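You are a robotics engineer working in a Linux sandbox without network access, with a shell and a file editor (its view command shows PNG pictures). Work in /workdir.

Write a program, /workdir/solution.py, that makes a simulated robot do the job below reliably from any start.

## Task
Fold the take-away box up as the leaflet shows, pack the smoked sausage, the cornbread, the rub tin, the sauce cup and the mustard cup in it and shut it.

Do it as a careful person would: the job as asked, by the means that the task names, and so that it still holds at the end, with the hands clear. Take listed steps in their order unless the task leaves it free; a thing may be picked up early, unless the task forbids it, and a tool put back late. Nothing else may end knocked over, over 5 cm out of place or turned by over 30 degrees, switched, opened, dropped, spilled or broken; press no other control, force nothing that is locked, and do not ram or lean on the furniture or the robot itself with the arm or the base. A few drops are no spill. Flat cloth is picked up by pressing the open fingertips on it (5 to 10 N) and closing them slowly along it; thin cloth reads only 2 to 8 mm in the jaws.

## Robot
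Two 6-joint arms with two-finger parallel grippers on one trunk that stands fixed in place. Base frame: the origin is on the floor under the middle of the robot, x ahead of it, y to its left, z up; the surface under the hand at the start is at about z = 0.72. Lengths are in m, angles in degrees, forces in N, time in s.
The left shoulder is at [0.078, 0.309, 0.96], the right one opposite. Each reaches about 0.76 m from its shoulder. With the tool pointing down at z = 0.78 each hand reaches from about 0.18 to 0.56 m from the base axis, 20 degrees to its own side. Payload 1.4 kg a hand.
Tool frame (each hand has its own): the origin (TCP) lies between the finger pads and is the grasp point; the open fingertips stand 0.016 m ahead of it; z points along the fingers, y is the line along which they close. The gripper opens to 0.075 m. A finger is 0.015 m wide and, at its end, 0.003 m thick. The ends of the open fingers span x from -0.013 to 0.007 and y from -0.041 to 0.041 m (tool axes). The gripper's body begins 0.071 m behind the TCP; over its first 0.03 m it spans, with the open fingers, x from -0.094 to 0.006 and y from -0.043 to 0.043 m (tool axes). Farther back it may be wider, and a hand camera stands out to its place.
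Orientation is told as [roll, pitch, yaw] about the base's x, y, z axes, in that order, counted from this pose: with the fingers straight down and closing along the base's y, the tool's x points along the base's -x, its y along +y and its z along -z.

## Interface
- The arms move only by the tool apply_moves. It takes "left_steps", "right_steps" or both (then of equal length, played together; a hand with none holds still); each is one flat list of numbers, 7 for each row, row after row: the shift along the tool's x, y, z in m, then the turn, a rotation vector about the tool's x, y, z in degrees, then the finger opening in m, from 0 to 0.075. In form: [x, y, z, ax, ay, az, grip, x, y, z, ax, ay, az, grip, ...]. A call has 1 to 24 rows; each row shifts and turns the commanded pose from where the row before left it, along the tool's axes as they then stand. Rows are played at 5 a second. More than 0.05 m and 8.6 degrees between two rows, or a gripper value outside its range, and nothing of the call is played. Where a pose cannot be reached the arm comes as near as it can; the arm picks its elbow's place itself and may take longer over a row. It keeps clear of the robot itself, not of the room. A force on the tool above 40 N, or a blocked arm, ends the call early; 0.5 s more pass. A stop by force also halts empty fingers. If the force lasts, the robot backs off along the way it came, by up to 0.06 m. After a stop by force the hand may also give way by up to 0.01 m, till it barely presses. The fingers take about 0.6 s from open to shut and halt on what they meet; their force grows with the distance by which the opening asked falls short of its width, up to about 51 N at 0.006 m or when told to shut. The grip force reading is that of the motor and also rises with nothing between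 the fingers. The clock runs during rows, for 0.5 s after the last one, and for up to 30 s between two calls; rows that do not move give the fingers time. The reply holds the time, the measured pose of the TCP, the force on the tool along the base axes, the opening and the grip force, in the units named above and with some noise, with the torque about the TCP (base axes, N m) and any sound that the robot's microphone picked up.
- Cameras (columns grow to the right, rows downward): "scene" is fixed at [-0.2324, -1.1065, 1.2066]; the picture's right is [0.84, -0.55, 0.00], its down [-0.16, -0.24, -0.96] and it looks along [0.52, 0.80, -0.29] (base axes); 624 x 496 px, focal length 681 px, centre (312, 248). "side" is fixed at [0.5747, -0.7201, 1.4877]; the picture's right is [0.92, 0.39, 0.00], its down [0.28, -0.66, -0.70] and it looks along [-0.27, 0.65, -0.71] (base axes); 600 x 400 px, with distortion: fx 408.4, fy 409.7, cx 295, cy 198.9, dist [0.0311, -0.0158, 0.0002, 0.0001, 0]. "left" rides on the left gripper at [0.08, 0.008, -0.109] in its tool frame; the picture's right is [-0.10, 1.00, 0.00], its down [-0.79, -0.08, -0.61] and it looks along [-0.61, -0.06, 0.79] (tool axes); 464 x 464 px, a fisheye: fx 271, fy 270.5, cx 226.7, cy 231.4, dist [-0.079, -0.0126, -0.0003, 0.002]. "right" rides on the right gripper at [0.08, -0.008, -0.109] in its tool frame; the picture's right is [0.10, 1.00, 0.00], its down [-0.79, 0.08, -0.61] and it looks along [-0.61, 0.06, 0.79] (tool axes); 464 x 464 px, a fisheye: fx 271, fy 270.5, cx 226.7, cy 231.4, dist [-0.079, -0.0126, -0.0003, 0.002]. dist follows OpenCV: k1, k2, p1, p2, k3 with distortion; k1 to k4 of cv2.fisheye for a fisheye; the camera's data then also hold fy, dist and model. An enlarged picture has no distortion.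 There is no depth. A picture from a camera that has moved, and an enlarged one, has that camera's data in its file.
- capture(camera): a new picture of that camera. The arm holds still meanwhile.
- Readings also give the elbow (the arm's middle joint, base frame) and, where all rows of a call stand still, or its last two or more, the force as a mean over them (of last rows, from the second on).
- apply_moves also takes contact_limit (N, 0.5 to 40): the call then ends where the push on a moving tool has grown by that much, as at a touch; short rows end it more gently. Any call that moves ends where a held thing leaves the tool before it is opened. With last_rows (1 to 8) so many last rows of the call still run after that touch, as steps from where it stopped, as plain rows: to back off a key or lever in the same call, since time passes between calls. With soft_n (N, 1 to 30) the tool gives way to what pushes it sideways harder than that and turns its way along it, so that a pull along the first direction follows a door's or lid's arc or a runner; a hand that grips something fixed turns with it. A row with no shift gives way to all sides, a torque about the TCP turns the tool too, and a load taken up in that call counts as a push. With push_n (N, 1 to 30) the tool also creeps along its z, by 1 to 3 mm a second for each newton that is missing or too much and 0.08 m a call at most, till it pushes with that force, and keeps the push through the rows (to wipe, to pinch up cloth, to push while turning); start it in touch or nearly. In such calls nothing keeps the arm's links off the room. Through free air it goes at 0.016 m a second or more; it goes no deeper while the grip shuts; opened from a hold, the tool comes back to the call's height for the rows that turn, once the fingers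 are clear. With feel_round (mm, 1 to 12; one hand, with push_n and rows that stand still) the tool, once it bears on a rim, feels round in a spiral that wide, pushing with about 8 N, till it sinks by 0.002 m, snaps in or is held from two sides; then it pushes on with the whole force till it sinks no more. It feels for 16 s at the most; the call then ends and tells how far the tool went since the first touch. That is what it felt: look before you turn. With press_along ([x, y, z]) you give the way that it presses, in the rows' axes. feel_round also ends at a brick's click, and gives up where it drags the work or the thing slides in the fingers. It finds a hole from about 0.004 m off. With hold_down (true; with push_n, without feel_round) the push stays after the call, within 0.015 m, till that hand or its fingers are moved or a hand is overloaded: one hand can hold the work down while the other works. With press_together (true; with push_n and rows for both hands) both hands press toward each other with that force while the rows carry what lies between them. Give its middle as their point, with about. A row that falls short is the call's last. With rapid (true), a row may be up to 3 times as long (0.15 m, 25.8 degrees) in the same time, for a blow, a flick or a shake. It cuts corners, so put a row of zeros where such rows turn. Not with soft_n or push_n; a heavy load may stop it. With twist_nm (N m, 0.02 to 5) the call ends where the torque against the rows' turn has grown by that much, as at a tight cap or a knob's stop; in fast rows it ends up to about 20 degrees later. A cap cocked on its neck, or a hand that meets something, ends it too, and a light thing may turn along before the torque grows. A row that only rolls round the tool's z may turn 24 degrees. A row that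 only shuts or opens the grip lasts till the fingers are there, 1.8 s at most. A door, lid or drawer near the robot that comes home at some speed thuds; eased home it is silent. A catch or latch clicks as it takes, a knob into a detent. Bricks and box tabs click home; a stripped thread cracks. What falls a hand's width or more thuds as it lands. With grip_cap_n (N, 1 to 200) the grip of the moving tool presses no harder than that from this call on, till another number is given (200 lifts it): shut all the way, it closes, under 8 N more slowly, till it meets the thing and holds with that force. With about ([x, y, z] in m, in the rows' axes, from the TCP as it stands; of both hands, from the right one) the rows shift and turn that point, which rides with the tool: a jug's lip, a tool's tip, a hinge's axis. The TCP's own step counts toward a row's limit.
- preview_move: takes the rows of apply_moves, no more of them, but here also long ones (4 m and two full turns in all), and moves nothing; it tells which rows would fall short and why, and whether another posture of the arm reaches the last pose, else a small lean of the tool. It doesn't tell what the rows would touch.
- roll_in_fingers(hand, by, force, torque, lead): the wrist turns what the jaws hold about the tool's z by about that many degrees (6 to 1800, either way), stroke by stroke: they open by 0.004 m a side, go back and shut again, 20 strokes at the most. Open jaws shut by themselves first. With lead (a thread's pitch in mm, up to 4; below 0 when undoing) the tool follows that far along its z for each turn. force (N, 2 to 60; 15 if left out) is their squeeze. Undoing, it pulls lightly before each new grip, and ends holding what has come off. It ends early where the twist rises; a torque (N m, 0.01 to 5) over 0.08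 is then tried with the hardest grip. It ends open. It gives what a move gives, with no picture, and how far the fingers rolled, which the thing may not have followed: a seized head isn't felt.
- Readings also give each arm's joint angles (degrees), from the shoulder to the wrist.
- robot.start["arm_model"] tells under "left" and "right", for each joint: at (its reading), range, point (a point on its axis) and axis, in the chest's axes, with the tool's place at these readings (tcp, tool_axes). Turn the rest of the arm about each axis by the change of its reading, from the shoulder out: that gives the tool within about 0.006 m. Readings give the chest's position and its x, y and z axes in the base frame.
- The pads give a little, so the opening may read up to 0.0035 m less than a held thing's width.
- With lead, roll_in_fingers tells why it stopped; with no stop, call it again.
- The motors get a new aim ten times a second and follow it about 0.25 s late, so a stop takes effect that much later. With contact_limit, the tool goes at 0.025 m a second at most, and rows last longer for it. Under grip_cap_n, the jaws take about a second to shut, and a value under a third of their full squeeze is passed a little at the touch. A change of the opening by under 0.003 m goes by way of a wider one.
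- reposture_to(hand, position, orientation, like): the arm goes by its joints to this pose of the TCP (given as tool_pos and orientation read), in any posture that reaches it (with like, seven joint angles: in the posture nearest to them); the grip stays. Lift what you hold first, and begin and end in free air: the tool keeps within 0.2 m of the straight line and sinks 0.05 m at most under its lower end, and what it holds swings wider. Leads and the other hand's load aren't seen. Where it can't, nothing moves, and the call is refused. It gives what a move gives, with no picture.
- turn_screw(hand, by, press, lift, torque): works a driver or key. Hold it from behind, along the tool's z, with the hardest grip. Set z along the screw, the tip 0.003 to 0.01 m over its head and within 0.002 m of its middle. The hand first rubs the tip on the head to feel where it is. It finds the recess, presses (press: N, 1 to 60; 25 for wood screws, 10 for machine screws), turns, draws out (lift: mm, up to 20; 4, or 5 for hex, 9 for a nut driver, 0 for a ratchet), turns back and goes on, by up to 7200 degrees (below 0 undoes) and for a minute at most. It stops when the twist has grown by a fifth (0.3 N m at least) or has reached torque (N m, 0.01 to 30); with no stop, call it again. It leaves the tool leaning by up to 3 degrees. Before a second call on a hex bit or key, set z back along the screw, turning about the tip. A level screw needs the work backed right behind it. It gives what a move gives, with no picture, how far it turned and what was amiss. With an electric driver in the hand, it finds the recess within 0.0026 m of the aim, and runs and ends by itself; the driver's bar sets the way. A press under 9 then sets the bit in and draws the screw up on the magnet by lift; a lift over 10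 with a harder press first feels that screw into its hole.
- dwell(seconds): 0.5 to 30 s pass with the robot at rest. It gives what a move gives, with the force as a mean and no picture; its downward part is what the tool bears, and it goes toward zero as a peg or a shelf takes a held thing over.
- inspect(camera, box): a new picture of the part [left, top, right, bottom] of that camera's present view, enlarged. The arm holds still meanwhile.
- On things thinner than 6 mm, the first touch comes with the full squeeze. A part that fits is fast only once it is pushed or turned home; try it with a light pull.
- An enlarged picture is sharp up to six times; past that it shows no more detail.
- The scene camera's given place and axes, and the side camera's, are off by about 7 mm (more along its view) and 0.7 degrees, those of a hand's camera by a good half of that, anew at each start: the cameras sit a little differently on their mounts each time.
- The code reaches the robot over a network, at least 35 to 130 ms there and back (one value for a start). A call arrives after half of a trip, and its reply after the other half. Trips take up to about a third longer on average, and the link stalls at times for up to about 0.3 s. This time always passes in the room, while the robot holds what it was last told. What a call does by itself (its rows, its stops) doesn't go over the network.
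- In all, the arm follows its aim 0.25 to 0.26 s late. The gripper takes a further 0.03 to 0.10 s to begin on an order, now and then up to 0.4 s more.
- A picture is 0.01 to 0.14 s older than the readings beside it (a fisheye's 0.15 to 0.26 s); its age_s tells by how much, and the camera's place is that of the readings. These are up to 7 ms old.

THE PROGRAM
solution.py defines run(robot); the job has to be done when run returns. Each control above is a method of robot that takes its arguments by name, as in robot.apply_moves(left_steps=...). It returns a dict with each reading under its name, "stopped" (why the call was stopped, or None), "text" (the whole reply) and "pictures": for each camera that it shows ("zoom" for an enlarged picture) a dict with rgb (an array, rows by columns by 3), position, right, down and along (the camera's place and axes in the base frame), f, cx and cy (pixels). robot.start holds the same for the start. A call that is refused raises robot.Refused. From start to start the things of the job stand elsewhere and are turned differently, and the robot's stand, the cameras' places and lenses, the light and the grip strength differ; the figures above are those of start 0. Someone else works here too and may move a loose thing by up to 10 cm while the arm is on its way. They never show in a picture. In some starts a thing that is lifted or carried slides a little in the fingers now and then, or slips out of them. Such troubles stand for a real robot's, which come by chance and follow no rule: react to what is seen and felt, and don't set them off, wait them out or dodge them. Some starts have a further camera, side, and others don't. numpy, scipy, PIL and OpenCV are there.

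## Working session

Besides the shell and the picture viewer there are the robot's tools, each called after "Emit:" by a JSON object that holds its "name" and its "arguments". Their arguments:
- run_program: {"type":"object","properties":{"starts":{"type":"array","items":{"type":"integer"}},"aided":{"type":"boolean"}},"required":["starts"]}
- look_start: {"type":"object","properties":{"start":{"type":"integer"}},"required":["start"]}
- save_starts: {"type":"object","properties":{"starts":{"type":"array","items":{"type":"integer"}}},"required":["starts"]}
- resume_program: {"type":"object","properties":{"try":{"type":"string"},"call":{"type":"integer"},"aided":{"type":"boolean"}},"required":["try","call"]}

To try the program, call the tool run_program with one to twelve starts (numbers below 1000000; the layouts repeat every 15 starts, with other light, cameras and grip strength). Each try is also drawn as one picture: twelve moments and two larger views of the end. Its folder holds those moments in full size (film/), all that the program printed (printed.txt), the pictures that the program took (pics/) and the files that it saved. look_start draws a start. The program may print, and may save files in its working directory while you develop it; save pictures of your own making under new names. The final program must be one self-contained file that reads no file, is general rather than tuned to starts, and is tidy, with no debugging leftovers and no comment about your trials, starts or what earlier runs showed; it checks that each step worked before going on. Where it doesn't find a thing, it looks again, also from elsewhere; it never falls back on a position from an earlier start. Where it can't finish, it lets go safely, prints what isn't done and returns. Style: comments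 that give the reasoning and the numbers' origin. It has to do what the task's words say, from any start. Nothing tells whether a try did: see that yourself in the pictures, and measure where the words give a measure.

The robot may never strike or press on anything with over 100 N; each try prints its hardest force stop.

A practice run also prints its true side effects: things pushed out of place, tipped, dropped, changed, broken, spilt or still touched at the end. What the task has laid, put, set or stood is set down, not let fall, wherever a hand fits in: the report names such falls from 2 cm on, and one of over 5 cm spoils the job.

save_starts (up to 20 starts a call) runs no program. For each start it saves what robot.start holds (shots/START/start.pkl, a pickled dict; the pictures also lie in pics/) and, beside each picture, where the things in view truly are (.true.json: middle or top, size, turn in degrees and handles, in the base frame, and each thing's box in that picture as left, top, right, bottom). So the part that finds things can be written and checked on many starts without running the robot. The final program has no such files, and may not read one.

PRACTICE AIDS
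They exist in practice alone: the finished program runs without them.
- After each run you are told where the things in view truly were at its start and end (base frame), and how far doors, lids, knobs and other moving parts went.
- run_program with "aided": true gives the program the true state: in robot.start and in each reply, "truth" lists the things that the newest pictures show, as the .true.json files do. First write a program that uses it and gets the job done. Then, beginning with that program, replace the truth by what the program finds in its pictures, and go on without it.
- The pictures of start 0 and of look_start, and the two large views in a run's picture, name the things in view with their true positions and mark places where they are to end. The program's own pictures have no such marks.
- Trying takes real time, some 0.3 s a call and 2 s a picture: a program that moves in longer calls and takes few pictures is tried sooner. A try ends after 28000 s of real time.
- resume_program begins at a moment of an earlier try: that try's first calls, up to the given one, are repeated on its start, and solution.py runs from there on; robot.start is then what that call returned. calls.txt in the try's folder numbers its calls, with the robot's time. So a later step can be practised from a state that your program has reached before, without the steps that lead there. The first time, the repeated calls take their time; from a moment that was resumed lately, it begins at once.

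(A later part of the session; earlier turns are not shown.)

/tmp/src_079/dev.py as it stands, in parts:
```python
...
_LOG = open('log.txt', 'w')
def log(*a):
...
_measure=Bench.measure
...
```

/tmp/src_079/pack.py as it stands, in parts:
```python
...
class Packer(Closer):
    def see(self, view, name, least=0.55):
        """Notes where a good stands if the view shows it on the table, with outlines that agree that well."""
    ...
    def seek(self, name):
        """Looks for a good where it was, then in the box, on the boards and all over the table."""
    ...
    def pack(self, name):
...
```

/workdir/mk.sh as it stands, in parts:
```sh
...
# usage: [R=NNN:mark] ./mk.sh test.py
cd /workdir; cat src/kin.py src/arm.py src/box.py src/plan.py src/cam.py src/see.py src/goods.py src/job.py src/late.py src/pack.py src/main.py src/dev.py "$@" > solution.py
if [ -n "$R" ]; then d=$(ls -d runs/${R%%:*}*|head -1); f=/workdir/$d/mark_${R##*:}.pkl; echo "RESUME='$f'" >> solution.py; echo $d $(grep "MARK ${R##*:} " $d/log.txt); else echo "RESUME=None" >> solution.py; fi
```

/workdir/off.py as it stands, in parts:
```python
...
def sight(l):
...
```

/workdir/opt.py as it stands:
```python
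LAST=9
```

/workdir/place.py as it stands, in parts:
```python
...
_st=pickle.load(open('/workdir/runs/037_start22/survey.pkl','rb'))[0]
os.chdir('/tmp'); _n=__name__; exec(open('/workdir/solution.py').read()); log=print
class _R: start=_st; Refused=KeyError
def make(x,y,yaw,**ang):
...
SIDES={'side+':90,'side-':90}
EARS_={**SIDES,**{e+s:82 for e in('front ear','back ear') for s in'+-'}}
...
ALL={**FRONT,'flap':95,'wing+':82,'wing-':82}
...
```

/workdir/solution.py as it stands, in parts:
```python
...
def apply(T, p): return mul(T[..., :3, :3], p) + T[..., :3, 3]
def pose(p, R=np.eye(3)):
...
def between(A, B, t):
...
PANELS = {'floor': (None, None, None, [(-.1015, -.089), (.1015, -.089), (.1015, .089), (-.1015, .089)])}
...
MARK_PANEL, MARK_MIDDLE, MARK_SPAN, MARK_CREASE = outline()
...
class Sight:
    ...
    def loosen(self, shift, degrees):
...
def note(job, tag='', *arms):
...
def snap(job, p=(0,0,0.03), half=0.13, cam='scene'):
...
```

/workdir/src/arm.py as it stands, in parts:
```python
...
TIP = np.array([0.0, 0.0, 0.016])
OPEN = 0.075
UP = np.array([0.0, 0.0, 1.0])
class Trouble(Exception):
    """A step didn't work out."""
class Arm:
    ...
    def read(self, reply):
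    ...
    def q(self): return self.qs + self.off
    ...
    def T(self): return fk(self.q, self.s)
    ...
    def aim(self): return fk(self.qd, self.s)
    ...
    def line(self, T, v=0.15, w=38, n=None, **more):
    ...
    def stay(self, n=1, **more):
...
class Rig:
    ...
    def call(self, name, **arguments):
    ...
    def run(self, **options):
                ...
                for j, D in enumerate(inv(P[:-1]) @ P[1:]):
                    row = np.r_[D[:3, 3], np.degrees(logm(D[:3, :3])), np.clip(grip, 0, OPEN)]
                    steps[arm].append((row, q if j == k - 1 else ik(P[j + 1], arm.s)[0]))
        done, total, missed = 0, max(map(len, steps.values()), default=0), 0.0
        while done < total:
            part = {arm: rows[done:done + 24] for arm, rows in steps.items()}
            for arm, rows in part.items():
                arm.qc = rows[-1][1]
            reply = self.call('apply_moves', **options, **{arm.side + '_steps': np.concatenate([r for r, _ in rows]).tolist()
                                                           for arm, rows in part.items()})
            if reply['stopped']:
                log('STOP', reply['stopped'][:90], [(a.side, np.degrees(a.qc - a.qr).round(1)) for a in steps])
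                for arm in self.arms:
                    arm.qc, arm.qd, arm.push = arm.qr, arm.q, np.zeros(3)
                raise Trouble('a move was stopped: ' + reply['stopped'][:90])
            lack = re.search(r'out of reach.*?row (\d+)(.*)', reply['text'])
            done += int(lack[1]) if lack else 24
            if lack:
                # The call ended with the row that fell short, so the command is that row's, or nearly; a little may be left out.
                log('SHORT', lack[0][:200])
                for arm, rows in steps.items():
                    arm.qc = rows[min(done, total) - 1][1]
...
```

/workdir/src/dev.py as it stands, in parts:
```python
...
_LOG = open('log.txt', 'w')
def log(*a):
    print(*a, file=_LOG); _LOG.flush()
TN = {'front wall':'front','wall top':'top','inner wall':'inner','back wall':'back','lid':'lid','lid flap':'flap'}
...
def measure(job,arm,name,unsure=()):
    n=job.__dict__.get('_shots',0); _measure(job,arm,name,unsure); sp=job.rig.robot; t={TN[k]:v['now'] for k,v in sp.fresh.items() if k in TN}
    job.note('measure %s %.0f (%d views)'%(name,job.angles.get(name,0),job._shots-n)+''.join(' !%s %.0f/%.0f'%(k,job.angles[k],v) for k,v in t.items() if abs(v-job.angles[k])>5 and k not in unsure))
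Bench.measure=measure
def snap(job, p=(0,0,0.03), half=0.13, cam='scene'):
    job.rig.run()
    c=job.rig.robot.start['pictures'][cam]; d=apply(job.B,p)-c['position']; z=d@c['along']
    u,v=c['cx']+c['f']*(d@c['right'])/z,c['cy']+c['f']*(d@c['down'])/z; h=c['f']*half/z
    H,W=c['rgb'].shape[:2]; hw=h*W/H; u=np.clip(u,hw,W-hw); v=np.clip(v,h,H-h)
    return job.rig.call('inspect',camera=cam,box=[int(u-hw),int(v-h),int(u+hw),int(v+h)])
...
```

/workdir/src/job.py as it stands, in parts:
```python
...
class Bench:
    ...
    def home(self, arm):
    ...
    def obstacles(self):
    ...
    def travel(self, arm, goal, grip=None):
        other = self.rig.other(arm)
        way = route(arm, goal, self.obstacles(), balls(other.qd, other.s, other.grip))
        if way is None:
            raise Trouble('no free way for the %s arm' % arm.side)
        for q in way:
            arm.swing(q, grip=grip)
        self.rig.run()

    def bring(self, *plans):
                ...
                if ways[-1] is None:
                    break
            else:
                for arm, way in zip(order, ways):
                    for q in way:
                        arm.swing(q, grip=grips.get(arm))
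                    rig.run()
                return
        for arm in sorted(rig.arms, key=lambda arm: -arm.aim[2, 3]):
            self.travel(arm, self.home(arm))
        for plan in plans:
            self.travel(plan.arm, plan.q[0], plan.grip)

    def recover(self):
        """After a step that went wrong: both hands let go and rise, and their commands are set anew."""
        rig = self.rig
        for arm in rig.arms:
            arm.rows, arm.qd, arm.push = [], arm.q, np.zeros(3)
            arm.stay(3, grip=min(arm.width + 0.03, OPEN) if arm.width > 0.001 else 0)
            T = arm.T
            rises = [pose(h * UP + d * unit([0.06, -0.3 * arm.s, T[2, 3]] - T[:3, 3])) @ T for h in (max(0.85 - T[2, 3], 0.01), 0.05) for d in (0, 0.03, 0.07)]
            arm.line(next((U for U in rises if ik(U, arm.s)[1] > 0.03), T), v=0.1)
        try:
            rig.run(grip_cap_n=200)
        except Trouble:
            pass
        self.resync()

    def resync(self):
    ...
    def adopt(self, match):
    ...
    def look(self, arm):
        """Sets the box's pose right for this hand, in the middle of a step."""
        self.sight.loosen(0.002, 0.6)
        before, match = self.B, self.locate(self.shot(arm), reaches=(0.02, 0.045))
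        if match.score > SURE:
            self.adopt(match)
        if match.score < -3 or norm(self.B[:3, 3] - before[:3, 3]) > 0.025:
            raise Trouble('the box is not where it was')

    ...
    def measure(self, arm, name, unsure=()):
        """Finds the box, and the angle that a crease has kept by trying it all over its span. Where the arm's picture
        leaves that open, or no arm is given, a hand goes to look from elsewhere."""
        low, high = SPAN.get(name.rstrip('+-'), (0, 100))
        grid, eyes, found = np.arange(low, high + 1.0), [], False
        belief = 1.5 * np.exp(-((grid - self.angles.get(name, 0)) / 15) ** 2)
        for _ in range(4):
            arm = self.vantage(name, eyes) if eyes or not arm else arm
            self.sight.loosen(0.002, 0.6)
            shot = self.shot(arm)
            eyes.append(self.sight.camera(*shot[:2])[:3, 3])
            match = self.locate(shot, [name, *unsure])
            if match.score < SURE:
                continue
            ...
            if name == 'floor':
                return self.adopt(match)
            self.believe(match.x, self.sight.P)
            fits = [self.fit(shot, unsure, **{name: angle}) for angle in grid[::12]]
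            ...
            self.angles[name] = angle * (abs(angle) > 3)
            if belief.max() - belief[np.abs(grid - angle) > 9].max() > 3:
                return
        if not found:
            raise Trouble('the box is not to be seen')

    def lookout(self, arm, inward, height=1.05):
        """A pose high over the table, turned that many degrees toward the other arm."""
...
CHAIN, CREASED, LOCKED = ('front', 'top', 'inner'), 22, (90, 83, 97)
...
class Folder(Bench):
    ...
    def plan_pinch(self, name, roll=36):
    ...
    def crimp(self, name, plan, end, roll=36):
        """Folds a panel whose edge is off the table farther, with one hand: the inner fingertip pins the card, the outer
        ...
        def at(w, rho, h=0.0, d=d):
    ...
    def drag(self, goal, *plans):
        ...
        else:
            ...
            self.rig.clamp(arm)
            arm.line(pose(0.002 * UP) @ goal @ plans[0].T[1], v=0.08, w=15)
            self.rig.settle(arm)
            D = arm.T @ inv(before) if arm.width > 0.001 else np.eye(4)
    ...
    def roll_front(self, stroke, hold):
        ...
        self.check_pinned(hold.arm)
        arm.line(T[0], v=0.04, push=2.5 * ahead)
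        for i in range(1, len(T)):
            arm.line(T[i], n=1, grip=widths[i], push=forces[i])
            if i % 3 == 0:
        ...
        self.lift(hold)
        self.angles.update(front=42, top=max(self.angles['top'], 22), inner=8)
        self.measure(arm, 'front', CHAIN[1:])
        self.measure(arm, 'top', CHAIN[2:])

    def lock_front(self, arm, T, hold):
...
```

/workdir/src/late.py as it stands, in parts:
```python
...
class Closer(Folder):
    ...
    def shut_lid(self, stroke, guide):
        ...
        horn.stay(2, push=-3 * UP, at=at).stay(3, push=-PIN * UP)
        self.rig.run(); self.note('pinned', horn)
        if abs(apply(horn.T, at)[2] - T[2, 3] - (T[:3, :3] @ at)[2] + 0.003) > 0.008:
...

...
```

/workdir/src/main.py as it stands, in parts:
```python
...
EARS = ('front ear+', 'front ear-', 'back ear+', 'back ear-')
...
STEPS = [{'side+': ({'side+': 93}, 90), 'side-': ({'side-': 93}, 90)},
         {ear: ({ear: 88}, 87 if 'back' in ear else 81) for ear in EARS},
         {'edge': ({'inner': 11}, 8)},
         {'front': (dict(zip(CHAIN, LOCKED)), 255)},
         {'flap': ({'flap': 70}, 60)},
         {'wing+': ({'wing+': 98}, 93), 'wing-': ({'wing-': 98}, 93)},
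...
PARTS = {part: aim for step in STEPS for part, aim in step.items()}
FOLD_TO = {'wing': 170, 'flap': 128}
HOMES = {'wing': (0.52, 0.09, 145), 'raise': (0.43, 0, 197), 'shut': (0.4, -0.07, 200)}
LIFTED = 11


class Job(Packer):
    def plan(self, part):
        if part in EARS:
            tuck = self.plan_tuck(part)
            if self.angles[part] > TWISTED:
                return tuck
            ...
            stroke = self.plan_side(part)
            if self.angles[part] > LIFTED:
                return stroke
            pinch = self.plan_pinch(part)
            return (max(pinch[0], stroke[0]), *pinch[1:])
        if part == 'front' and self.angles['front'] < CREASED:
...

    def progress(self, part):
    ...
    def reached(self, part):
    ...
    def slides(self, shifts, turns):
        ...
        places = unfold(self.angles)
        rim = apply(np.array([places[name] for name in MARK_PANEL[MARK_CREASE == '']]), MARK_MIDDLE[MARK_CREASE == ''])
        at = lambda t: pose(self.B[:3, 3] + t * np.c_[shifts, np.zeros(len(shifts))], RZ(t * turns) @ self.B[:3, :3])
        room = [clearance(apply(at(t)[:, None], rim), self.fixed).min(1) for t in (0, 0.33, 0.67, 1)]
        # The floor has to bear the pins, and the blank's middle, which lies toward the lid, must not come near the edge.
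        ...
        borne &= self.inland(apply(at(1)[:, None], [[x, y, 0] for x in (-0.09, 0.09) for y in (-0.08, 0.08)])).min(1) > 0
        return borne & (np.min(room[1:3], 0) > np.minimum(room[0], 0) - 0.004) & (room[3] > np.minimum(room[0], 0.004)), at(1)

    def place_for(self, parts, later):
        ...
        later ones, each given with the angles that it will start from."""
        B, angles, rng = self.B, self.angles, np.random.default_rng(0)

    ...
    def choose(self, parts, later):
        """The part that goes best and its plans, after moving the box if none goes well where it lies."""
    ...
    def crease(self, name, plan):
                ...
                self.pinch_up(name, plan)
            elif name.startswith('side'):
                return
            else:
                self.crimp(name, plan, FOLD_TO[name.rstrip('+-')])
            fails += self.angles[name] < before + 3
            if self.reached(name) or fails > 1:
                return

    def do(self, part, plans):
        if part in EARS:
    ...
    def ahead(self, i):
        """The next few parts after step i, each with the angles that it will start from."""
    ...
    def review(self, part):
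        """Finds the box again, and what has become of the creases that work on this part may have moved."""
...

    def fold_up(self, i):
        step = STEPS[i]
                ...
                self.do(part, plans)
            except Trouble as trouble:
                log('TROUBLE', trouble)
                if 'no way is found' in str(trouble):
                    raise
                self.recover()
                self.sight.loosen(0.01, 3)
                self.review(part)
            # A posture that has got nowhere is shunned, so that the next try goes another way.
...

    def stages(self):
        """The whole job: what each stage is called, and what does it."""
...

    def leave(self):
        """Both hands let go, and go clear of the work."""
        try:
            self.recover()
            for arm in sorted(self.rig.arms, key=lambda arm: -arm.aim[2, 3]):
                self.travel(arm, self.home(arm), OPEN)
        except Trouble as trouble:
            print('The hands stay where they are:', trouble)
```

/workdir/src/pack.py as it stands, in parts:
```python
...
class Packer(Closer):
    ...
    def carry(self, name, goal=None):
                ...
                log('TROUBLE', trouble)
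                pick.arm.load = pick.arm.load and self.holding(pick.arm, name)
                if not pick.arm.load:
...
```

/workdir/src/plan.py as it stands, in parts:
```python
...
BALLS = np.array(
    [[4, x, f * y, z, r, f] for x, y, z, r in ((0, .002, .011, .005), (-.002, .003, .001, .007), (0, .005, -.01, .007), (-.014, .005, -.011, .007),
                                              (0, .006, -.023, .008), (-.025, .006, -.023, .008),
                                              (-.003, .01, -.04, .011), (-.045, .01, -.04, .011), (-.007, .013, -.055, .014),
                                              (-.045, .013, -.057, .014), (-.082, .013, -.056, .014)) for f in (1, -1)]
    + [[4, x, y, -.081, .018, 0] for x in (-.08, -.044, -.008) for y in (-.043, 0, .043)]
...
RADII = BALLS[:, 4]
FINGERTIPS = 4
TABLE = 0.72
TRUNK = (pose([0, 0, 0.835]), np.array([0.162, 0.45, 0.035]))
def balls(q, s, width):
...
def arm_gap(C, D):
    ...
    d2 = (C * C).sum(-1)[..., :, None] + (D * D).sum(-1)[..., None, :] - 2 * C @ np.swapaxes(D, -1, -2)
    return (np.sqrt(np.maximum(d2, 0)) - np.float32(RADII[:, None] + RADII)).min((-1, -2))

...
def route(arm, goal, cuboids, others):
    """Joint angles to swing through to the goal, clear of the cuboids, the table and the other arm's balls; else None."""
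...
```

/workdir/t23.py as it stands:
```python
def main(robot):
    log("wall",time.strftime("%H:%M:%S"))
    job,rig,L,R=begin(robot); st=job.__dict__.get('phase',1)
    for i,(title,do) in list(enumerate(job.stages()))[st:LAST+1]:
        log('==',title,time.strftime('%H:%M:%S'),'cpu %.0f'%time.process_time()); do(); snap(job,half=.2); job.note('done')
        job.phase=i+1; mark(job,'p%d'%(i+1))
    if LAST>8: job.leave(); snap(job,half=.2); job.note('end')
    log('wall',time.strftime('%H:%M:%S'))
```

```bash
cd /workdir; rm -rf /tmp/src_083; cp -r src /tmp/src_083; cat > tmp/p27.py <<'E'
import sys; sys.path.insert(0,'/workdir')
from place import *
for x,y,yaw in ((.43,0,185),(.38,.1,211),(.47,.03,165)):
    o=[]
    for part,ang in (('side+',{'side+':35}),('side-',{'side+':90,'side-':35}),*[(e,{**SIDES,e:-20}) for e in EARS],('front',{**EARS_,'inner':11}),('raise',ALL),('shut',{**ALL,'back':31})):
        o.append('%s %.1f'%(part,make(x,y,yaw,**ang).plan(part)[0]))
    print(x,y,yaw,*o)
E
python3 tmp/p27.py
python3 - <<'E'
import re
def sub(f,a,b,n=1):
    s=open(f).read(); assert s.count(a)>=1,(f,a); open(f,'w').write(s.replace(a,b) if n==0 else s.replace(a,b,n))
P,J,M,K,A='src/plan.py','src/job.py','src/main.py','src/pack.py','src/arm.py'
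sub(P,"FINGERTIPS = 4\n","""# The robot's own guard keeps the two arms' wrists and forearms farther apart than their shapes would need.
GUARDED = RADII + 0.012 * (BALLS[:, 0] < 4)
FINGERTIPS = 4
""")
sub(P,"np.float32(RADII[:, None] + RADII)","np.float32(GUARDED[:, None] + GUARDED)")
# slides
sub(M,"""        rim = apply(np.array([places[name] for name in MARK_PANEL[MARK_CREASE == '']]), MARK_MIDDLE[MARK_CREASE == ''])
""","""        rim = apply(np.array([places[name] for name in MARK_PANEL[MARK_CREASE == '']]), MARK_MIDDLE[MARK_CREASE == ''])[::2]
        # Flat card is taken at the middle height of the boards' cuboids, where it counts how deep it would go into them.
        rim[:, 2] = np.maximum(rim[:, 2], 0.018)
""")
sub(M,"for t in (0, 0.33, 0.67, 1)]","for t in np.linspace(0, 1, 8)]")
sub(M,"return borne & (np.min(room[1:3], 0) > np.minimum(room[0], 0) - 0.004) & (room[3] > np.minimum(room[0], 0.004)), at(1)",
      "return borne & (np.min(room[1:], 0) > np.minimum(room[0] - 0.002, 0.008)), at(1)")
sub(M,"B, angles, rng = self.B, self.angles, np.random.default_rng(0)","B, angles, rng = self.B, self.angles, np.random.default_rng(int(self.rig.t))")
sub(J,"""            arm.line(pose(0.002 * UP) @ goal @ plans[0].T[1], v=0.08, w=15)
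""","""            for stop in between(self.B, goal, np.linspace(0.2, 1, 5)):
                arm.line(pose(0.002 * UP) @ stop @ plans[0].T[1], v=0.08, w=15)
""")
# sides: a crimp before the stroke
sub(M,"""            elif name.startswith('side'):
                return
            else:
                self.crimp(name, plan, FOLD_TO[name.rstrip('+-')])
            fails += self.angles[name] < before + 3
            if self.reached(name) or fails > 1:
                return
""","""            else:
                self.crimp(name, plan, FOLD_TO[name.rstrip('+-')])
            fails += self.angles[name] < before + 3
            if self.reached(name) or fails > 1 or name.startswith('side') and self.angles[name] > STROKED:
                return
""")
sub(M,"FOLD_TO = {'wing': 170, 'flap': 128}","FOLD_TO = {'wing': 170, 'flap': 128, 'side': 90}")
sub(M,"LIFTED = 11\n","LIFTED, STROKED = 11, 26\n")
sub(M,"""            if self.angles[part] > LIFTED:
                return stroke
            pinch = self.plan_pinch(part)
            return (max(pinch[0], stroke[0]), *pinch[1:])""","""            if self.angles[part] > STROKED or self.angles[part] > LIFTED and any(arm.misses for arm in self.rig.arms):
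                return stroke
            pinch = self.plan_pinch(part)
            return (max(pinch[0], stroke[0]), *pinch[1:])""")
# front
sub(J,"""        arm.line(T[0], v=0.04, push=2.5 * ahead)
""","""        # A low edge is got under with the fingertip sliding on the table.
        down = 3.0 * (apply(T[0], TIP)[2] < TABLE + 0.012)
        arm.stay(2, push=-down * UP, at=TIP).line(T[0], v=0.04, push=2.5 * ahead - down * UP)
""")
sub(J,"""        self.angles.update(front=42, top=max(self.angles['top'], 22), inner=8)
        self.measure(arm, 'front', CHAIN[1:])
        self.measure(arm, 'top', CHAIN[2:])
""","""        self.angles.update(front=42, top=max(self.angles['top'], 22))
        self.measure_front(arm)

    def measure_front(self, arm):
        \"\"\"The wall's top is too narrow to show its angle, so the inner wall serves as its pointer: that crease hardly yields.\"\"\"
        self.measure(arm, 'front', CHAIN[1:])
        self.angles['inner'] = 0 if self.angles['front'] < 10 else 6
        self.measure(arm, 'top')
""")
sub(J,"arm.line(T[i], n=1, grip=widths[i], push=forces[i])","arm.line(T[i], n=1, grip=widths[i], push=forces[i] - down * UP * (i == 1) / 2)")
sub(M,"""        if part in EARS:
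            names.insert(0, PANELS[part][0])
""","""        if part == 'front' and self.progress(part) < 100:
            return self.measure_front(None)
        if part in EARS:
            names.insert(0, PANELS[part][0])
""")
s=open(M).read()
a=s.index("    def fold_up(self, i):"); b=s.index("    def stages(self):")
s=s[:a]+'''    def check_ears(self):
        """Work on one ear may have knocked another. Small differences are those between two views, and are let be."""
        arm = None
        for ear in EARS:
            kept = self.angles[ear]
            arm = self.measure(arm, ear)
            if self.angles[ear] > kept - 9:
                self.angles[ear] = kept

    def fold_up(self, i):
        """Works on the parts of step i, whichever goes best first, till each has been seen to keep its angle."""
        step, unchecked, unplanned = STEPS[i], EARS[0] in STEPS[i], 0
        for arm in self.rig.arms:
            arm.misses = []
        for _ in range(4 * len(step) + 7):
            parts, part, plans = [part for part in step if not self.reached(part)], None, ()
            try:
                if not parts and not unchecked:
                    return
                if not parts:
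                    unchecked = False
                    self.check_ears()
                    continue
                # An edge that has sunk back onto the table is lifted anew.
                parts = ['edge'] if parts == ['front'] and not self.reached('edge') else parts
                part, plans = self.choose(parts, self.ahead(i - (parts == ['edge'] and 'front' in step)))
                before = self.progress(part)
                self.do(part, plans)
            except Trouble as trouble:
                unplanned += not plans
                if unplanned > 3:
                    raise
                self.regain(trouble, lambda: self.review(part))
            # A posture that has got nowhere is shunned, so that the next try goes another way.
            if plans and not self.reached(part) and self.progress(part) < before + 3:
                plans[0].arm.misses.append(plans[0].q[1])
        if not all(map(self.reached, step)):
            raise Trouble('not folded far enough: ' + ', '.join(part for part in step if not self.reached(part)))

'''+s[b:]
s=s.replace("""        except Trouble:
            self.recover()
            self.review(None)
""","""        except Trouble as trouble:
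            self.regain(trouble, lambda: self.review(None))
""")
a=s.index("    def leave(self):")
s=s[:a]+'''    def leave(self):
        """Both hands let go, and go clear of the work."""
        try:
            self.regain(None, self.go_home)
        except Trouble as trouble:
            print('The hands stay where they are:', trouble)


def run(robot):
    job = Job(robot)
    stages = job.stages()
    try:
        while stages:
            stages[0][1]()
            print('Done:', stages.pop(0)[0])
    except Exception as trouble:
        print('Stopped: %s. Not done: %s.' % (trouble, ', '.join(title for title, _ in stages)))
    job.leave()
'''
open(M,'w').write(s)
sub(J,"""        for arm in sorted(rig.arms, key=lambda arm: -arm.aim[2, 3]):
            self.travel(arm, self.home(arm))
        for plan in plans:
            self.travel(plan.arm, plan.q[0], plan.grip)
""","""        self.go_home()
        for plan in plans:
            self.travel(plan.arm, plan.q[0], plan.grip)

    def go_home(self):
        \"\"\"The higher hand goes first, unless the other one is in its way.\"\"\"
        first, second = sorted(self.rig.arms, key=lambda arm: -arm.aim[2, 3])
        if route(first, self.home(first), self.obstacles(), balls(second.qd, second.s, second.grip)) is None:
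            first, second = second, first
        for arm in (first, second):
            self.travel(arm, self.home(arm), OPEN)

    def regain(self, trouble, look):
        \"\"\"After a mishap the hands come free and take a new look. If that goes wrong in its turn, they go home before it.\"\"\"
        if trouble:
            print('Trying again:', trouble)
        for tries_left in (2, 1, 0):
            try:
                self.recover()
                if tries_left < 2:
                    self.go_home()
                self.sight.loosen(0.01, 3)
                return look()
            except Trouble:
                if not tries_left:
                    raise
""")
sub(J,"""                return self.adopt(match)
            self.believe""","""                self.adopt(match)
                break
            self.believe""")
sub(J,"""> 9].max() > 3:
                return
        if not found:
            raise Trouble('the box is not to be seen')
""","""> 9].max() > 3:
                break
        if not found:
            raise Trouble('the box is not to be seen')
        return arm
""")
sub(J,"a hand goes to look from elsewhere.\"\"\"","a hand goes to look from elsewhere. Returns the arm that looked last.\"\"\"")
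sub(K,"""                log('TROUBLE', trouble)
                pick.arm.load""","""                pick.arm.load""")
sub(K,"""                self.recover()
                self.measure(None, 'floor')
""","""                self.regain(trouble, lambda: self.measure(None, 'floor'))
""")
sub(K,"""                log('TROUBLE', trouble)
                self.recover()
                self.seek(name)
""","""                if any(arm.load for arm in self.rig.arms):
                    raise
                self.regain(trouble, lambda: self.seek(name))
""")
sub('src/dev.py',"_measure(job,arm,name,unsure); sp","r=_measure(job,arm,name,unsure); sp")
sub('src/dev.py',"and k not in unsure))\nBench.measure","and k not in unsure)); return r\nBench.measure")
sub('src/dev.py',"def log(*a):\n    print(*a, file=_LOG); _LOG.flush()","_print=print\ndef log(*a):\n    _print(*a, file=_LOG); _LOG.flush()\ndef print(*a): log('TROUBLE',*a)")
sub('src/dev.py',"    job.rig.run()\n    c=job.rig.robot.start","    job.rig.run()\n    if not job.rig.robot.truth or half!=.21: return\n    c=job.rig.robot.start")
sub('t23.py',"half=.2)","half=.21)",0)
E
sed -i "s/exec(open('\/workdir\/solution.py').read()); log=print/exec(open('\/workdir\/solution.py').read()); print=log=_print/" place.py
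./mk.sh t23.py opt.py; python3 tmp/p27.py; grep -n "snap(" src/job.py src/late.py src/pack.py src/main.py
```

```text
0.43 0 185 side+ 2.1 side- 12.9 front ear+ 0.8 front ear- 0.3 back ear+ 0.4 back ear- 1.0 front 1.1 raise 3.1 shut 0.6
0.38 0.1 211 side+ 2.6 side- 0.9 front ear+ 22.1 front ear- 0.2 back ear+ 0.3 back ear- 3.6 front 1.4 raise 1.8 shut 1.0
0.47 0.03 165 side+ 1.0 side- 17.4 front ear+ 0.3 front ear- inf back ear+ 1.7 back ear- 0.8 front 1.7 raise inf shut 1.3
0.43 0 185 side+ 2.1 side- 12.9 front ear+ 0.8 front ear- 0.3 back ear+ 0.4 back ear- 1.0 front 1.3 raise 3.1 shut 0.8
0.38 0.1 211 side+ 2.6 side- 1.0 front ear+ 22.1 front ear- 0.2 back ear+ 0.3 back ear- 9.7 front 1.4 raise 1.8 shut 1.0
0.47 0.03 165 side+ 1.2 side- 17.4 front ear+ 0.3 front ear- inf back ear+ 1.7 back ear- 0.8 front 1.7 raise inf shut 1.3
src/late.py:74:        snap(self, (0, .1, .1), .2); self.note('raised', arm, hold.arm)
src/late.py:83:        snap(self, (0, .1, .1), .2)
src/late.py:165:            snap(self, (0, -.04, .08), .1); self.note('%.0f>%.0f' % (totals[-1], reached), arm, horn)
src/late.py:190:        snap(self, (0, 0, .05), .13); self.note('eased', arm)
```

```bash
cd /workdir; python3 - <<'E'
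def sub(f,a,b):
    s=open(f).read(); assert a in s,(f,a); open(f,'w').write(s.replace(a,b,1))
L='src/late.py'
sub(L,"snap(self, (0, .1, .1), .2); self.note('raised'","self.note('raised'")
sub(L,"        snap(self, (0, .1, .1), .2)\n","")
sub(L,"snap(self, (0, -.04, .08), .1); self.note","self.note")
sub(L,"        snap(self, (0, 0, .05), .13); self.note('eased', arm)","        self.rig.run()\n        self.note('eased', arm)")
sub(L,"self.rig.run(); self.note('pinned', horn)","self.rig.run()\n        self.note('pinned', horn)")
sub('src/arm.py',"""            reply = self.call('apply_moves', **options, **{arm.side + '_steps': np.concatenate([r for r, _ in rows]).tolist()
                                                           for arm, rows in part.items()})
""","""            try:
                reply = self.call('apply_moves', **options, **{arm.side + '_steps': np.concatenate([r for r, _ in rows]).tolist()
                                                               for arm, rows in part.items()})
            except self.robot.Refused as refusal:
                raise Trouble('a move was refused: %s' % refusal)
""")
E
cat > final.sh <<'E'
#!/bin/bash
# builds the deliverable: the sources without logging
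cd /workdir; cat src/kin.py src/arm.py src/box.py src/plan.py src/cam.py src/see.py src/goods.py src/job.py src/late.py src/pack.py src/main.py | grep -v '^ *\(log\|self\.note\)(' > solution.py
grep -n 'log(\|note(\|snap(' solution.py | grep -v 'np\.log('; python3 -m py_compile solution.py && wc -l solution.py
E
chmod +x final.sh; ./final.sh; ./mk.sh t23.py opt.py; python3 -m py_compile solution.py; cat brief.sh; python3 -m pyflakes solution.py 2>&1 | head
```

```text
2470 solution.py
#!/bin/bash
# one-line-per-stage digest of a run's log
sed "s/'//g; s/ ear/E/g; s/ (1 views)//; s/measure //" $1/log.txt | awk '
/^==/{printf "\n%s %s %s %s: ", $2,$3,$4,$(NF-2); next}
/^PLAN/{printf "P(%s %s) ", $2,$3; next}
/^PLACE/{printf "MOVE(%s) ", $2; next}
/^PACK/{printf "%s ", $0; next}
/^TROUBLE|Trouble|Error/{printf "<%s> ", substr($0,9,60); next}
/^STOP/{printf "STOP "; next}
/^SHORT/{printf "SHORT "; next}
$3 ~ /^(side|frontE|backE|inner|front|top|flap|wing|back|lid)[+-]?$/ && $4 ~ /^-?[0-9]+$/ {printf "%s=%s%s ", $3,$4,($0 ~ /!/ ? "!" : ""); next}
/packed/{printf "[%s %s] ", $5,$6; next}
/ done /{printf "DONE@%s", $2; next}
END{print ""}'
python3.13: No module named pyflakes
```

Emit:
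{"name": "run_program", "arguments": {"starts": [26,28,32,27], "aided": true}}

```text
start 26: the program ran to its end; ended at 1584 s after 809 calls; force stops 1, the hardest at 40 N; side effects: none; picture: runs/084_start26/film.png
truly, at the start (base frame, m): take-away box middle [0.555, 0.173, 0.721], turned 150.0 degrees; smoked sausage middle [0.487, 0.52, 0.739], turned 171.0 degrees; take-away box inside top [0.554, 0.171, 0.723], turned 150.0 degrees; cornbread middle [0.605, 0.501, 0.741], turned 81.0 degrees; rub tin middle [0.582, -0.281, 0.739], turned -94.0 degrees; sauce cup middle [0.413, -0.268, 0.742], turned -94.0 degrees; mustard cup middle [0.498, -0.275, 0.742], turned -94.0 degrees; take-away box lid flap middle [0.386, -0.114, 0.721], turned to 0.0 degrees (shut 90.0, open 0.0); take-away box right lid wing middle [0.337, 0.034, 0.721], turned to 0.0 degrees (shut 90.0, open 0.0); take-away box lid middle [0.44, -0.022, 0.721], turned to -0.0 degrees (shut 90.0, open 0.0); take-away box left lid wing middle [0.54, -0.085, 0.721], turned to 0.0 degrees (shut 90.0, open 0.0); sauce board middle [0.498, -0.275, 0.724], turned -94.0 degrees; serving board middle [0.531, 0.513, 0.725], turned 81.0 degrees; take-away box right back ear middle [0.386, 0.138, 0.721], turned to 0.0 degrees (shut 90.0, open 0.0); take-away box back wall middle [0.496, 0.073, 0.721], turned to -0.0 degrees (shut 90.0, open 0.0); take-away box right front ear middle [0.503, 0.337, 0.721], turned to -0.0 degrees (shut 90.0, open 0.0)
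truly, at the end (base frame, m): take-away box middle [0.499, -0.004, 0.721], turned -18.0 degrees; smoked sausage middle [0.516, 0.054, 0.734], turned 163.0 degrees; take-away box inside top [0.499, -0.002, 0.723], turned -18.0 degrees; cornbread middle [0.605, 0.501, 0.741], turned 81.0 degrees; rub tin middle [0.543, 0.003, 0.734], turned -90.0 degrees; sauce cup middle [0.413, -0.268, 0.742], turned -94.0 degrees; mustard cup middle [0.498, -0.275, 0.742], turned -94.0 degrees; serving board middle [0.531, 0.513, 0.725], turned 81.0 degrees; take-away box lid flap middle [0.583, 0.258, 0.856], turned to 71.9 degrees (shut 90.0, open 0.0); take-away box wall top middle [0.473, -0.085, 0.775], turned to 81.4 degrees (shut 90.0, open 0.0); take-away box inner wall middle [0.474, -0.082, 0.749], turned to 97.7 degrees (shut 90.0, open 0.0); take-away box front wall middle [0.472, -0.089, 0.748], turned to 89.5 degrees (shut 90.0, open 0.0); take-away box left front ear middle [0.404, -0.064, 0.747], turned to 89.6 degrees (shut 90.0, open 0.0); take-away box left lid wing middle [0.471, 0.215, 0.811], turned to 99.4 degrees (shut 90.0, open 0.0); take-away box left side middle [0.403, 0.027, 0.748], turned to 91.1 degrees (shut 90.0, open 0.0); take-away box right front ear middle [0.542, -0.108, 0.749], turned to 89.6 degrees (shut 90.0, open 0.0)
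truly, parts that move: take-away box lid flap turns from 90 (shut) to 0 (open) degrees: 0 at the start, 0 to 124.6 on the way, 71.9 at the end; take-away box right lid wing turns from 90 (shut) to 0 (open) degrees: 0 at the start, 0 to 170.9 on the way, 100.3 at the end; take-away box lid turns from 90 (shut) to 0 (open) degrees: -0 at the start, -0.8 to 12.2 on the way, -0.8 at the end; take-away box left lid wing turns from 90 (shut) to 0 (open) degrees: 0 at the start, 0 to 170.8 on the way, 99.4 at the end; take-away box right back ear turns from 90 (shut) to 0 (open) degrees: 0 at the start, -76.4 to 158.1 on the way, 88.2 at the end; take-away box back wall turns from 90 (shut) to 0 (open) degrees: -0 at the start, -2.5 to 32.3 on the way, 31.4 at the end; take-away box right front ear turns from 90 (shut) to 0 (open) degrees: -0 at the start, -76.4 to 151.5 on the way, 89.6 at the end; take-away box left back ear turns from 90 (shut) to 0 (open) degrees: 0 at the start, -75.3 to 153.2 on the way, 87.6 at the end

start 28: the program ran to its end; ended at 222 s after 63 calls; force stops 0; side effects: sampler is still touched; sampler lid is still touched; picture: runs/084_start28/film.png
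truly, at the start (base frame, m): take-away box middle [0.378, 0.385, 0.721], turned -145.0 degrees; smoked sausage middle [0.148, 0.612, 0.739], turned -142.0 degrees; take-away box inside top [0.379, 0.384, 0.723], turned -145.0 degrees; cornbread middle [0.242, 0.687, 0.741], turned 128.0 degrees; rub tin middle [0.752, 0.166, 0.739], turned -40.0 degrees; sauce cup middle [0.642, 0.037, 0.742], turned -40.0 degrees; mustard cup middle [0.697, 0.102, 0.742], turned -40.0 degrees; take-away box right lid wing middle [0.416, 0.13, 0.721], turned to 0.0 degrees (shut 90.0, open 0.0); take-away box right back ear middle [0.341, 0.217, 0.721], turned to 0.0 degrees (shut 90.0, open 0.0); take-away box right side middle [0.274, 0.311, 0.721], turned to 0.0 degrees (shut 90.0, open 0.0); take-away box right front ear middle [0.207, 0.405, 0.721], turned to -0.0 degrees (shut 90.0, open 0.0); take-away box front wall middle [0.311, 0.48, 0.721], turned to -0.0 degrees (shut 90.0, open 0.0); take-away box wall top middle [0.294, 0.504, 0.721], turned to -0.0 degrees (shut 90.0, open 0.0); take-away box lid middle [0.509, 0.201, 0.721], turned to 0.0 degrees (shut 90.0, open 0.0); take-away box back wall middle [0.445, 0.291, 0.721], turned to -0.0 degrees (shut 90.0, open 0.0); take-away box inner wall middle [0.277, 0.528, 0.721], turned to -0.0 degrees (shut 90.0, open 0.0)
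truly, at the end (base frame, m): take-away box middle [0.378, 0.385, 0.721], turned -145.0 degrees; smoked sausage middle [0.148, 0.612, 0.739], turned -142.0 degrees; take-away box inside top [0.379, 0.384, 0.723], turned -145.0 degrees; cornbread middle [0.242, 0.687, 0.741], turned 128.0 degrees; rub tin middle [0.752, 0.166, 0.739], turned -40.0 degrees; sauce cup middle [0.642, 0.037, 0.742], turned -40.0 degrees; mustard cup middle [0.697, 0.102, 0.742], turned -40.0 degrees; take-away box right lid wing middle [0.415, 0.13, 0.722], turned to 0.2 degrees (shut 90.0, open 0.0); take-away box lid middle [0.509, 0.2, 0.721], turned to 0.0 degrees (shut 90.0, open 0.0); take-away box front wall middle [0.311, 0.479, 0.722], turned to 0.0 degrees (shut 90.0, open 0.0); take-away box left side middle [0.483, 0.459, 0.722], turned to 0.0 degrees (shut 90.0, open 0.0); take-away box left front ear middle [0.416, 0.553, 0.722], turned to 0.0 degrees (shut 90.0, open 0.0); take-away box wall top middle [0.294, 0.504, 0.722], turned to -0.0 degrees (shut 90.0, open 0.0); take-away box back wall middle [0.445, 0.291, 0.721], turned to -0.0 degrees (shut 90.0, open 0.0); take-away box right back ear middle [0.34, 0.217, 0.722], turned to 0.0 degrees (shut 90.0, open 0.0); take-away box lid flap middle [0.57, 0.114, 0.722], turned to 0.1 degrees (shut 90.0, open 0.0)
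truly, parts that move: take-away box right lid wing turns from 90 (shut) to 0 (open) degrees: 0 at the start, 0 to 0.2 on the way, 0.2 at the end; take-away box right back ear turns from 90 (shut) to 0 (open) degrees: 0 at the start, 0 to 0 on the way, 0 at the end; take-away box right side turns from 90 (shut) to 0 (open) degrees: 0 at the start, 0 to 0.1 on the way, 0.1 at the end; take-away box right front ear turns from 90 (shut) to 0 (open) degrees: -0 at the start, -0 to -0 on the way, 0 at the end; take-away box front wall turns from 90 (shut) to 0 (open) degrees: -0 at the start, -0 to -0 on the way, 0 at the end; take-away box wall top turns from 90 (shut) to 0 (open) degrees: -0 at the start, -0 to -0 on the way, -0 at the end; take-away box lid turns from 90 (shut) to 0 (open) degrees: 0 at the start, -0.1 to 0 on the way, 0 at the end; take-away box back wall turns from 90 (shut) to 0 (open) degrees: -0 at the start, -0 to 0.1 on the way, -0 at the end

start 32: the program ran to its end; ended at 1589 s after 836 calls; force stops 1, the hardest at 40 N; side effects: none; picture: runs/084_start32/film.png
truly, at the start (base frame, m): take-away box middle [0.483, -0.03, 0.721], turned 171.0 degrees; smoked sausage middle [0.509, 0.403, 0.739], turned 150.0 degrees; take-away box inside top [0.483, -0.031, 0.723], turned 171.0 degrees; cornbread middle [0.613, 0.342, 0.741], turned 60.0 degrees; rub tin middle [0.737, -0.39, 0.739], turned -78.0 degrees; sauce cup middle [0.571, -0.425, 0.742], turned -78.0 degrees; mustard cup middle [0.654, -0.407, 0.742], turned -78.0 degrees; take-away box right lid wing middle [0.332, -0.239, 0.721], turned to 0.0 degrees (shut 90.0, open 0.0); take-away box right back ear middle [0.339, -0.124, 0.721], turned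 to 0.0 degrees (shut 90.0, open 0.0); take-away box lid middle [0.448, -0.253, 0.721], turned to 0.0 degrees (shut 90.0, open 0.0); take-away box back wall middle [0.465, -0.144, 0.721], turned to -0.0 degrees (shut 90.0, open 0.0); take-away box lid flap middle [0.432, -0.358, 0.721], turned to 0.0 degrees (shut 90.0, open 0.0); take-away box right side middle [0.356, -0.01, 0.721], turned to 0.0 degrees (shut 90.0, open 0.0); take-away box left lid wing middle [0.564, -0.275, 0.721], turned to 0.0 degrees (shut 90.0, open 0.0); take-away box left back ear middle [0.592, -0.163, 0.721], turned to 0.0 degrees (shut 90.0, open 0.0); take-away box left side middle [0.61, -0.049, 0.721], turned to 0.0 degrees (shut 90.0, open 0.0)
truly, at the end (base frame, m): take-away box middle [0.454, 0.05, 0.721], turned -162.0 degrees; smoked sausage middle [0.471, -0.009, 0.734], turned -162.0 degrees; take-away box inside top [0.454, 0.048, 0.723], turned -162.0 degrees; cornbread middle [0.403, 0.077, 0.736], turned 17.0 degrees; rub tin middle [0.424, 0.024, 0.734], turned 68.0 degrees; mustard cup middle [0.496, 0.04, 0.737], turned 20.0 degrees; take-away box wall top middle [0.427, 0.132, 0.775], turned to 81.6 degrees (shut 90.0, open 0.0); take-away box front wall middle [0.426, 0.135, 0.748], turned to 89.5 degrees (shut 90.0, open 0.0); take-away box right front ear middle [0.358, 0.109, 0.748], turned to 89.6 degrees (shut 90.0, open 0.0); take-away box inner wall middle [0.428, 0.128, 0.749], turned to 97.6 degrees (shut 90.0, open 0.0); take-away box lid flap middle [0.429, 0.124, 0.752], turned to 87.3 degrees (shut 90.0, open 0.0); serving board middle [0.547, 0.379, 0.725], turned 60.0 degrees; take-away box left front ear middle [0.495, 0.154, 0.748], turned to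 89.6 degrees (shut 90.0, open 0.0); take-away box right back ear middle [0.412, -0.054, 0.748], turned to 90.6 degrees (shut 90.0, open 0.0); take-away box lid middle [0.456, 0.043, 0.774], turned to 92.5 degrees (shut 90.0, open 0.0); take-away box right lid wing middle [0.366, 0.017, 0.754], turned to 98.4 degrees (shut 90.0, open 0.0)
truly, parts that move: take-away box right lid wing turns from 90 (shut) to 0 (open) degrees: 0 at the start, -0.1 to 170 on the way, 98.4 at the end; take-away box right back ear turns from 90 (shut) to 0 (open) degrees: 0 at the start, -75.3 to 166 on the way, 90.6 at the end; take-away box lid turns from 90 (shut) to 0 (open) degrees: 0 at the start, -0.8 to 93.6 on the way, 92.5 at the end; take-away box back wall turns from 90 (shut) to 0 (open) degrees: -0 at the start, -1.6 to 30.9 on the way, 30.9 at the end; take-away box lid flap turns from 90 (shut) to 0 (open) degrees: 0 at the start, 0 to 131.1 on the way, 87.3 at the end; take-away box right side turns from 90 (shut) to 0 (open) degrees: 0 at the start, 0 to 160.1 on the way, 89.6 at the end; take-away box left lid wing turns from 90 (shut) to 0 (open) degrees: 0 at the start, 0 to 169.9 on the way, 99.2 at the end; take-away box left back ear turns from 90 (shut) to 0 (open) degrees: 0 at the start, -75.5 to 154.5 on the way, 88.1 at the end

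start 27: the program ran to its end; ended at 1746 s after 904 calls; force stops 1, the hardest at 40 N; side effects: none; picture: runs/084_start27/film.png
truly, at the start (base frame, m): take-away box middle [0.431, 0.049, 0.721], turned -153.0 degrees; smoked sausage middle [0.462, 0.508, 0.739], turned 92.0 degrees; take-away box inside top [0.432, 0.047, 0.723], turned -153.0 degrees; cornbread middle [0.466, 0.388, 0.741], turned 2.0 degrees; rub tin middle [0.483, -0.391, 0.739], turned -94.0 degrees; sauce cup middle [0.313, -0.38, 0.742], turned -94.0 degrees; mustard cup middle [0.398, -0.385, 0.742], turned -94.0 degrees; take-away box right side middle [0.316, -0.009, 0.721], turned to 0.0 degrees (shut 90.0, open 0.0); take-away box right back ear middle [0.368, -0.111, 0.721], turned to 0.0 degrees (shut 90.0, open 0.0); take-away box right front ear middle [0.265, 0.094, 0.721], turned to -0.0 degrees (shut 90.0, open 0.0); serving board middle [0.464, 0.463, 0.725], turned 2.0 degrees; take-away box right lid wing middle [0.429, -0.209, 0.721], turned to 0.0 degrees (shut 90.0, open 0.0); take-away box back wall middle [0.483, -0.054, 0.721], turned to -0.0 degrees (shut 90.0, open 0.0); take-away box inner wall middle [0.352, 0.205, 0.721], turned to -0.0 degrees (shut 90.0, open 0.0); take-away box front wall middle [0.379, 0.152, 0.721], turned to -0.0 degrees (shut 90.0, open 0.0); take-away box lid middle [0.533, -0.153, 0.721], turned to 0.0 degrees (shut 90.0, open 0.0)
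truly, at the end (base frame, m): take-away box middle [0.479, 0.069, 0.721], turned -159.0 degrees; smoked sausage middle [0.501, 0.012, 0.734], turned 21.0 degrees; take-away box inside top [0.479, 0.067, 0.723], turned -159.0 degrees; cornbread middle [0.429, 0.095, 0.736], turned -61.0 degrees; rub tin middle [0.449, 0.037, 0.734], turned -90.0 degrees; sauce cup middle [0.496, 0.117, 0.737], turned -107.0 degrees; mustard cup middle [0.518, 0.065, 0.737], turned -92.0 degrees; sauce board middle [0.398, -0.385, 0.724], turned -94.0 degrees; serving board middle [0.464, 0.463, 0.725], turned 2.0 degrees; take-away box wall top middle [0.448, 0.149, 0.775], turned to 81.4 degrees (shut 90.0, open 0.0); take-away box right front ear middle [0.381, 0.123, 0.747], turned to 89.6 degrees (shut 90.0, open 0.0); take-away box front wall middle [0.447, 0.152, 0.748], turned to 89.5 degrees (shut 90.0, open 0.0); take-away box inner wall middle [0.449, 0.145, 0.749], turned to 97.7 degrees (shut 90.0, open 0.0); take-away box lid flap middle [0.451, 0.141, 0.753], turned to 87.8 degrees (shut 90.0, open 0.0); take-away box left front ear middle [0.515, 0.175, 0.748], turned to 89.6 degrees (shut 90.0, open 0.0); take-away box lid middle [0.481, 0.062, 0.775], turned to 92.0 degrees (shut 90.0, open 0.0)
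truly, parts that move: take-away box right side turns from 90 (shut) to 0 (open) degrees: 0 at the start, 0 to 157.6 on the way, 91.4 at the end; take-away box right back ear turns from 90 (shut) to 0 (open) degrees: 0 at the start, -62.8 to 161.8 on the way, 93.7 at the end; take-away box right front ear turns from 90 (shut) to 0 (open) degrees: -0 at the start, -67.9 to 156.3 on the way, 89.6 at the end; take-away box right lid wing turns from 90 (shut) to 0 (open) degrees: 0 at the start, 0 to 170.5 on the way, 99.1 at the end; take-away box back wall turns from 90 (shut) to 0 (open) degrees: -0 at the start, -1.8 to 30.7 on the way, 30.7 at the end; take-away box inner wall turns from 90 (shut) to 0 (open) degrees: -0 at the start, -0 to 110.4 on the way, 97.7 at the end; take-away box front wall turns from 90 (shut) to 0 (open) degrees: -0 at the start, -2.5 to 90.5 on the way, 89.5 at the end; take-away box lid turns from 90 (shut) to 0 (open) degrees: 0 at the start, -0.9 to 92.8 on the way, 92 at the end
```

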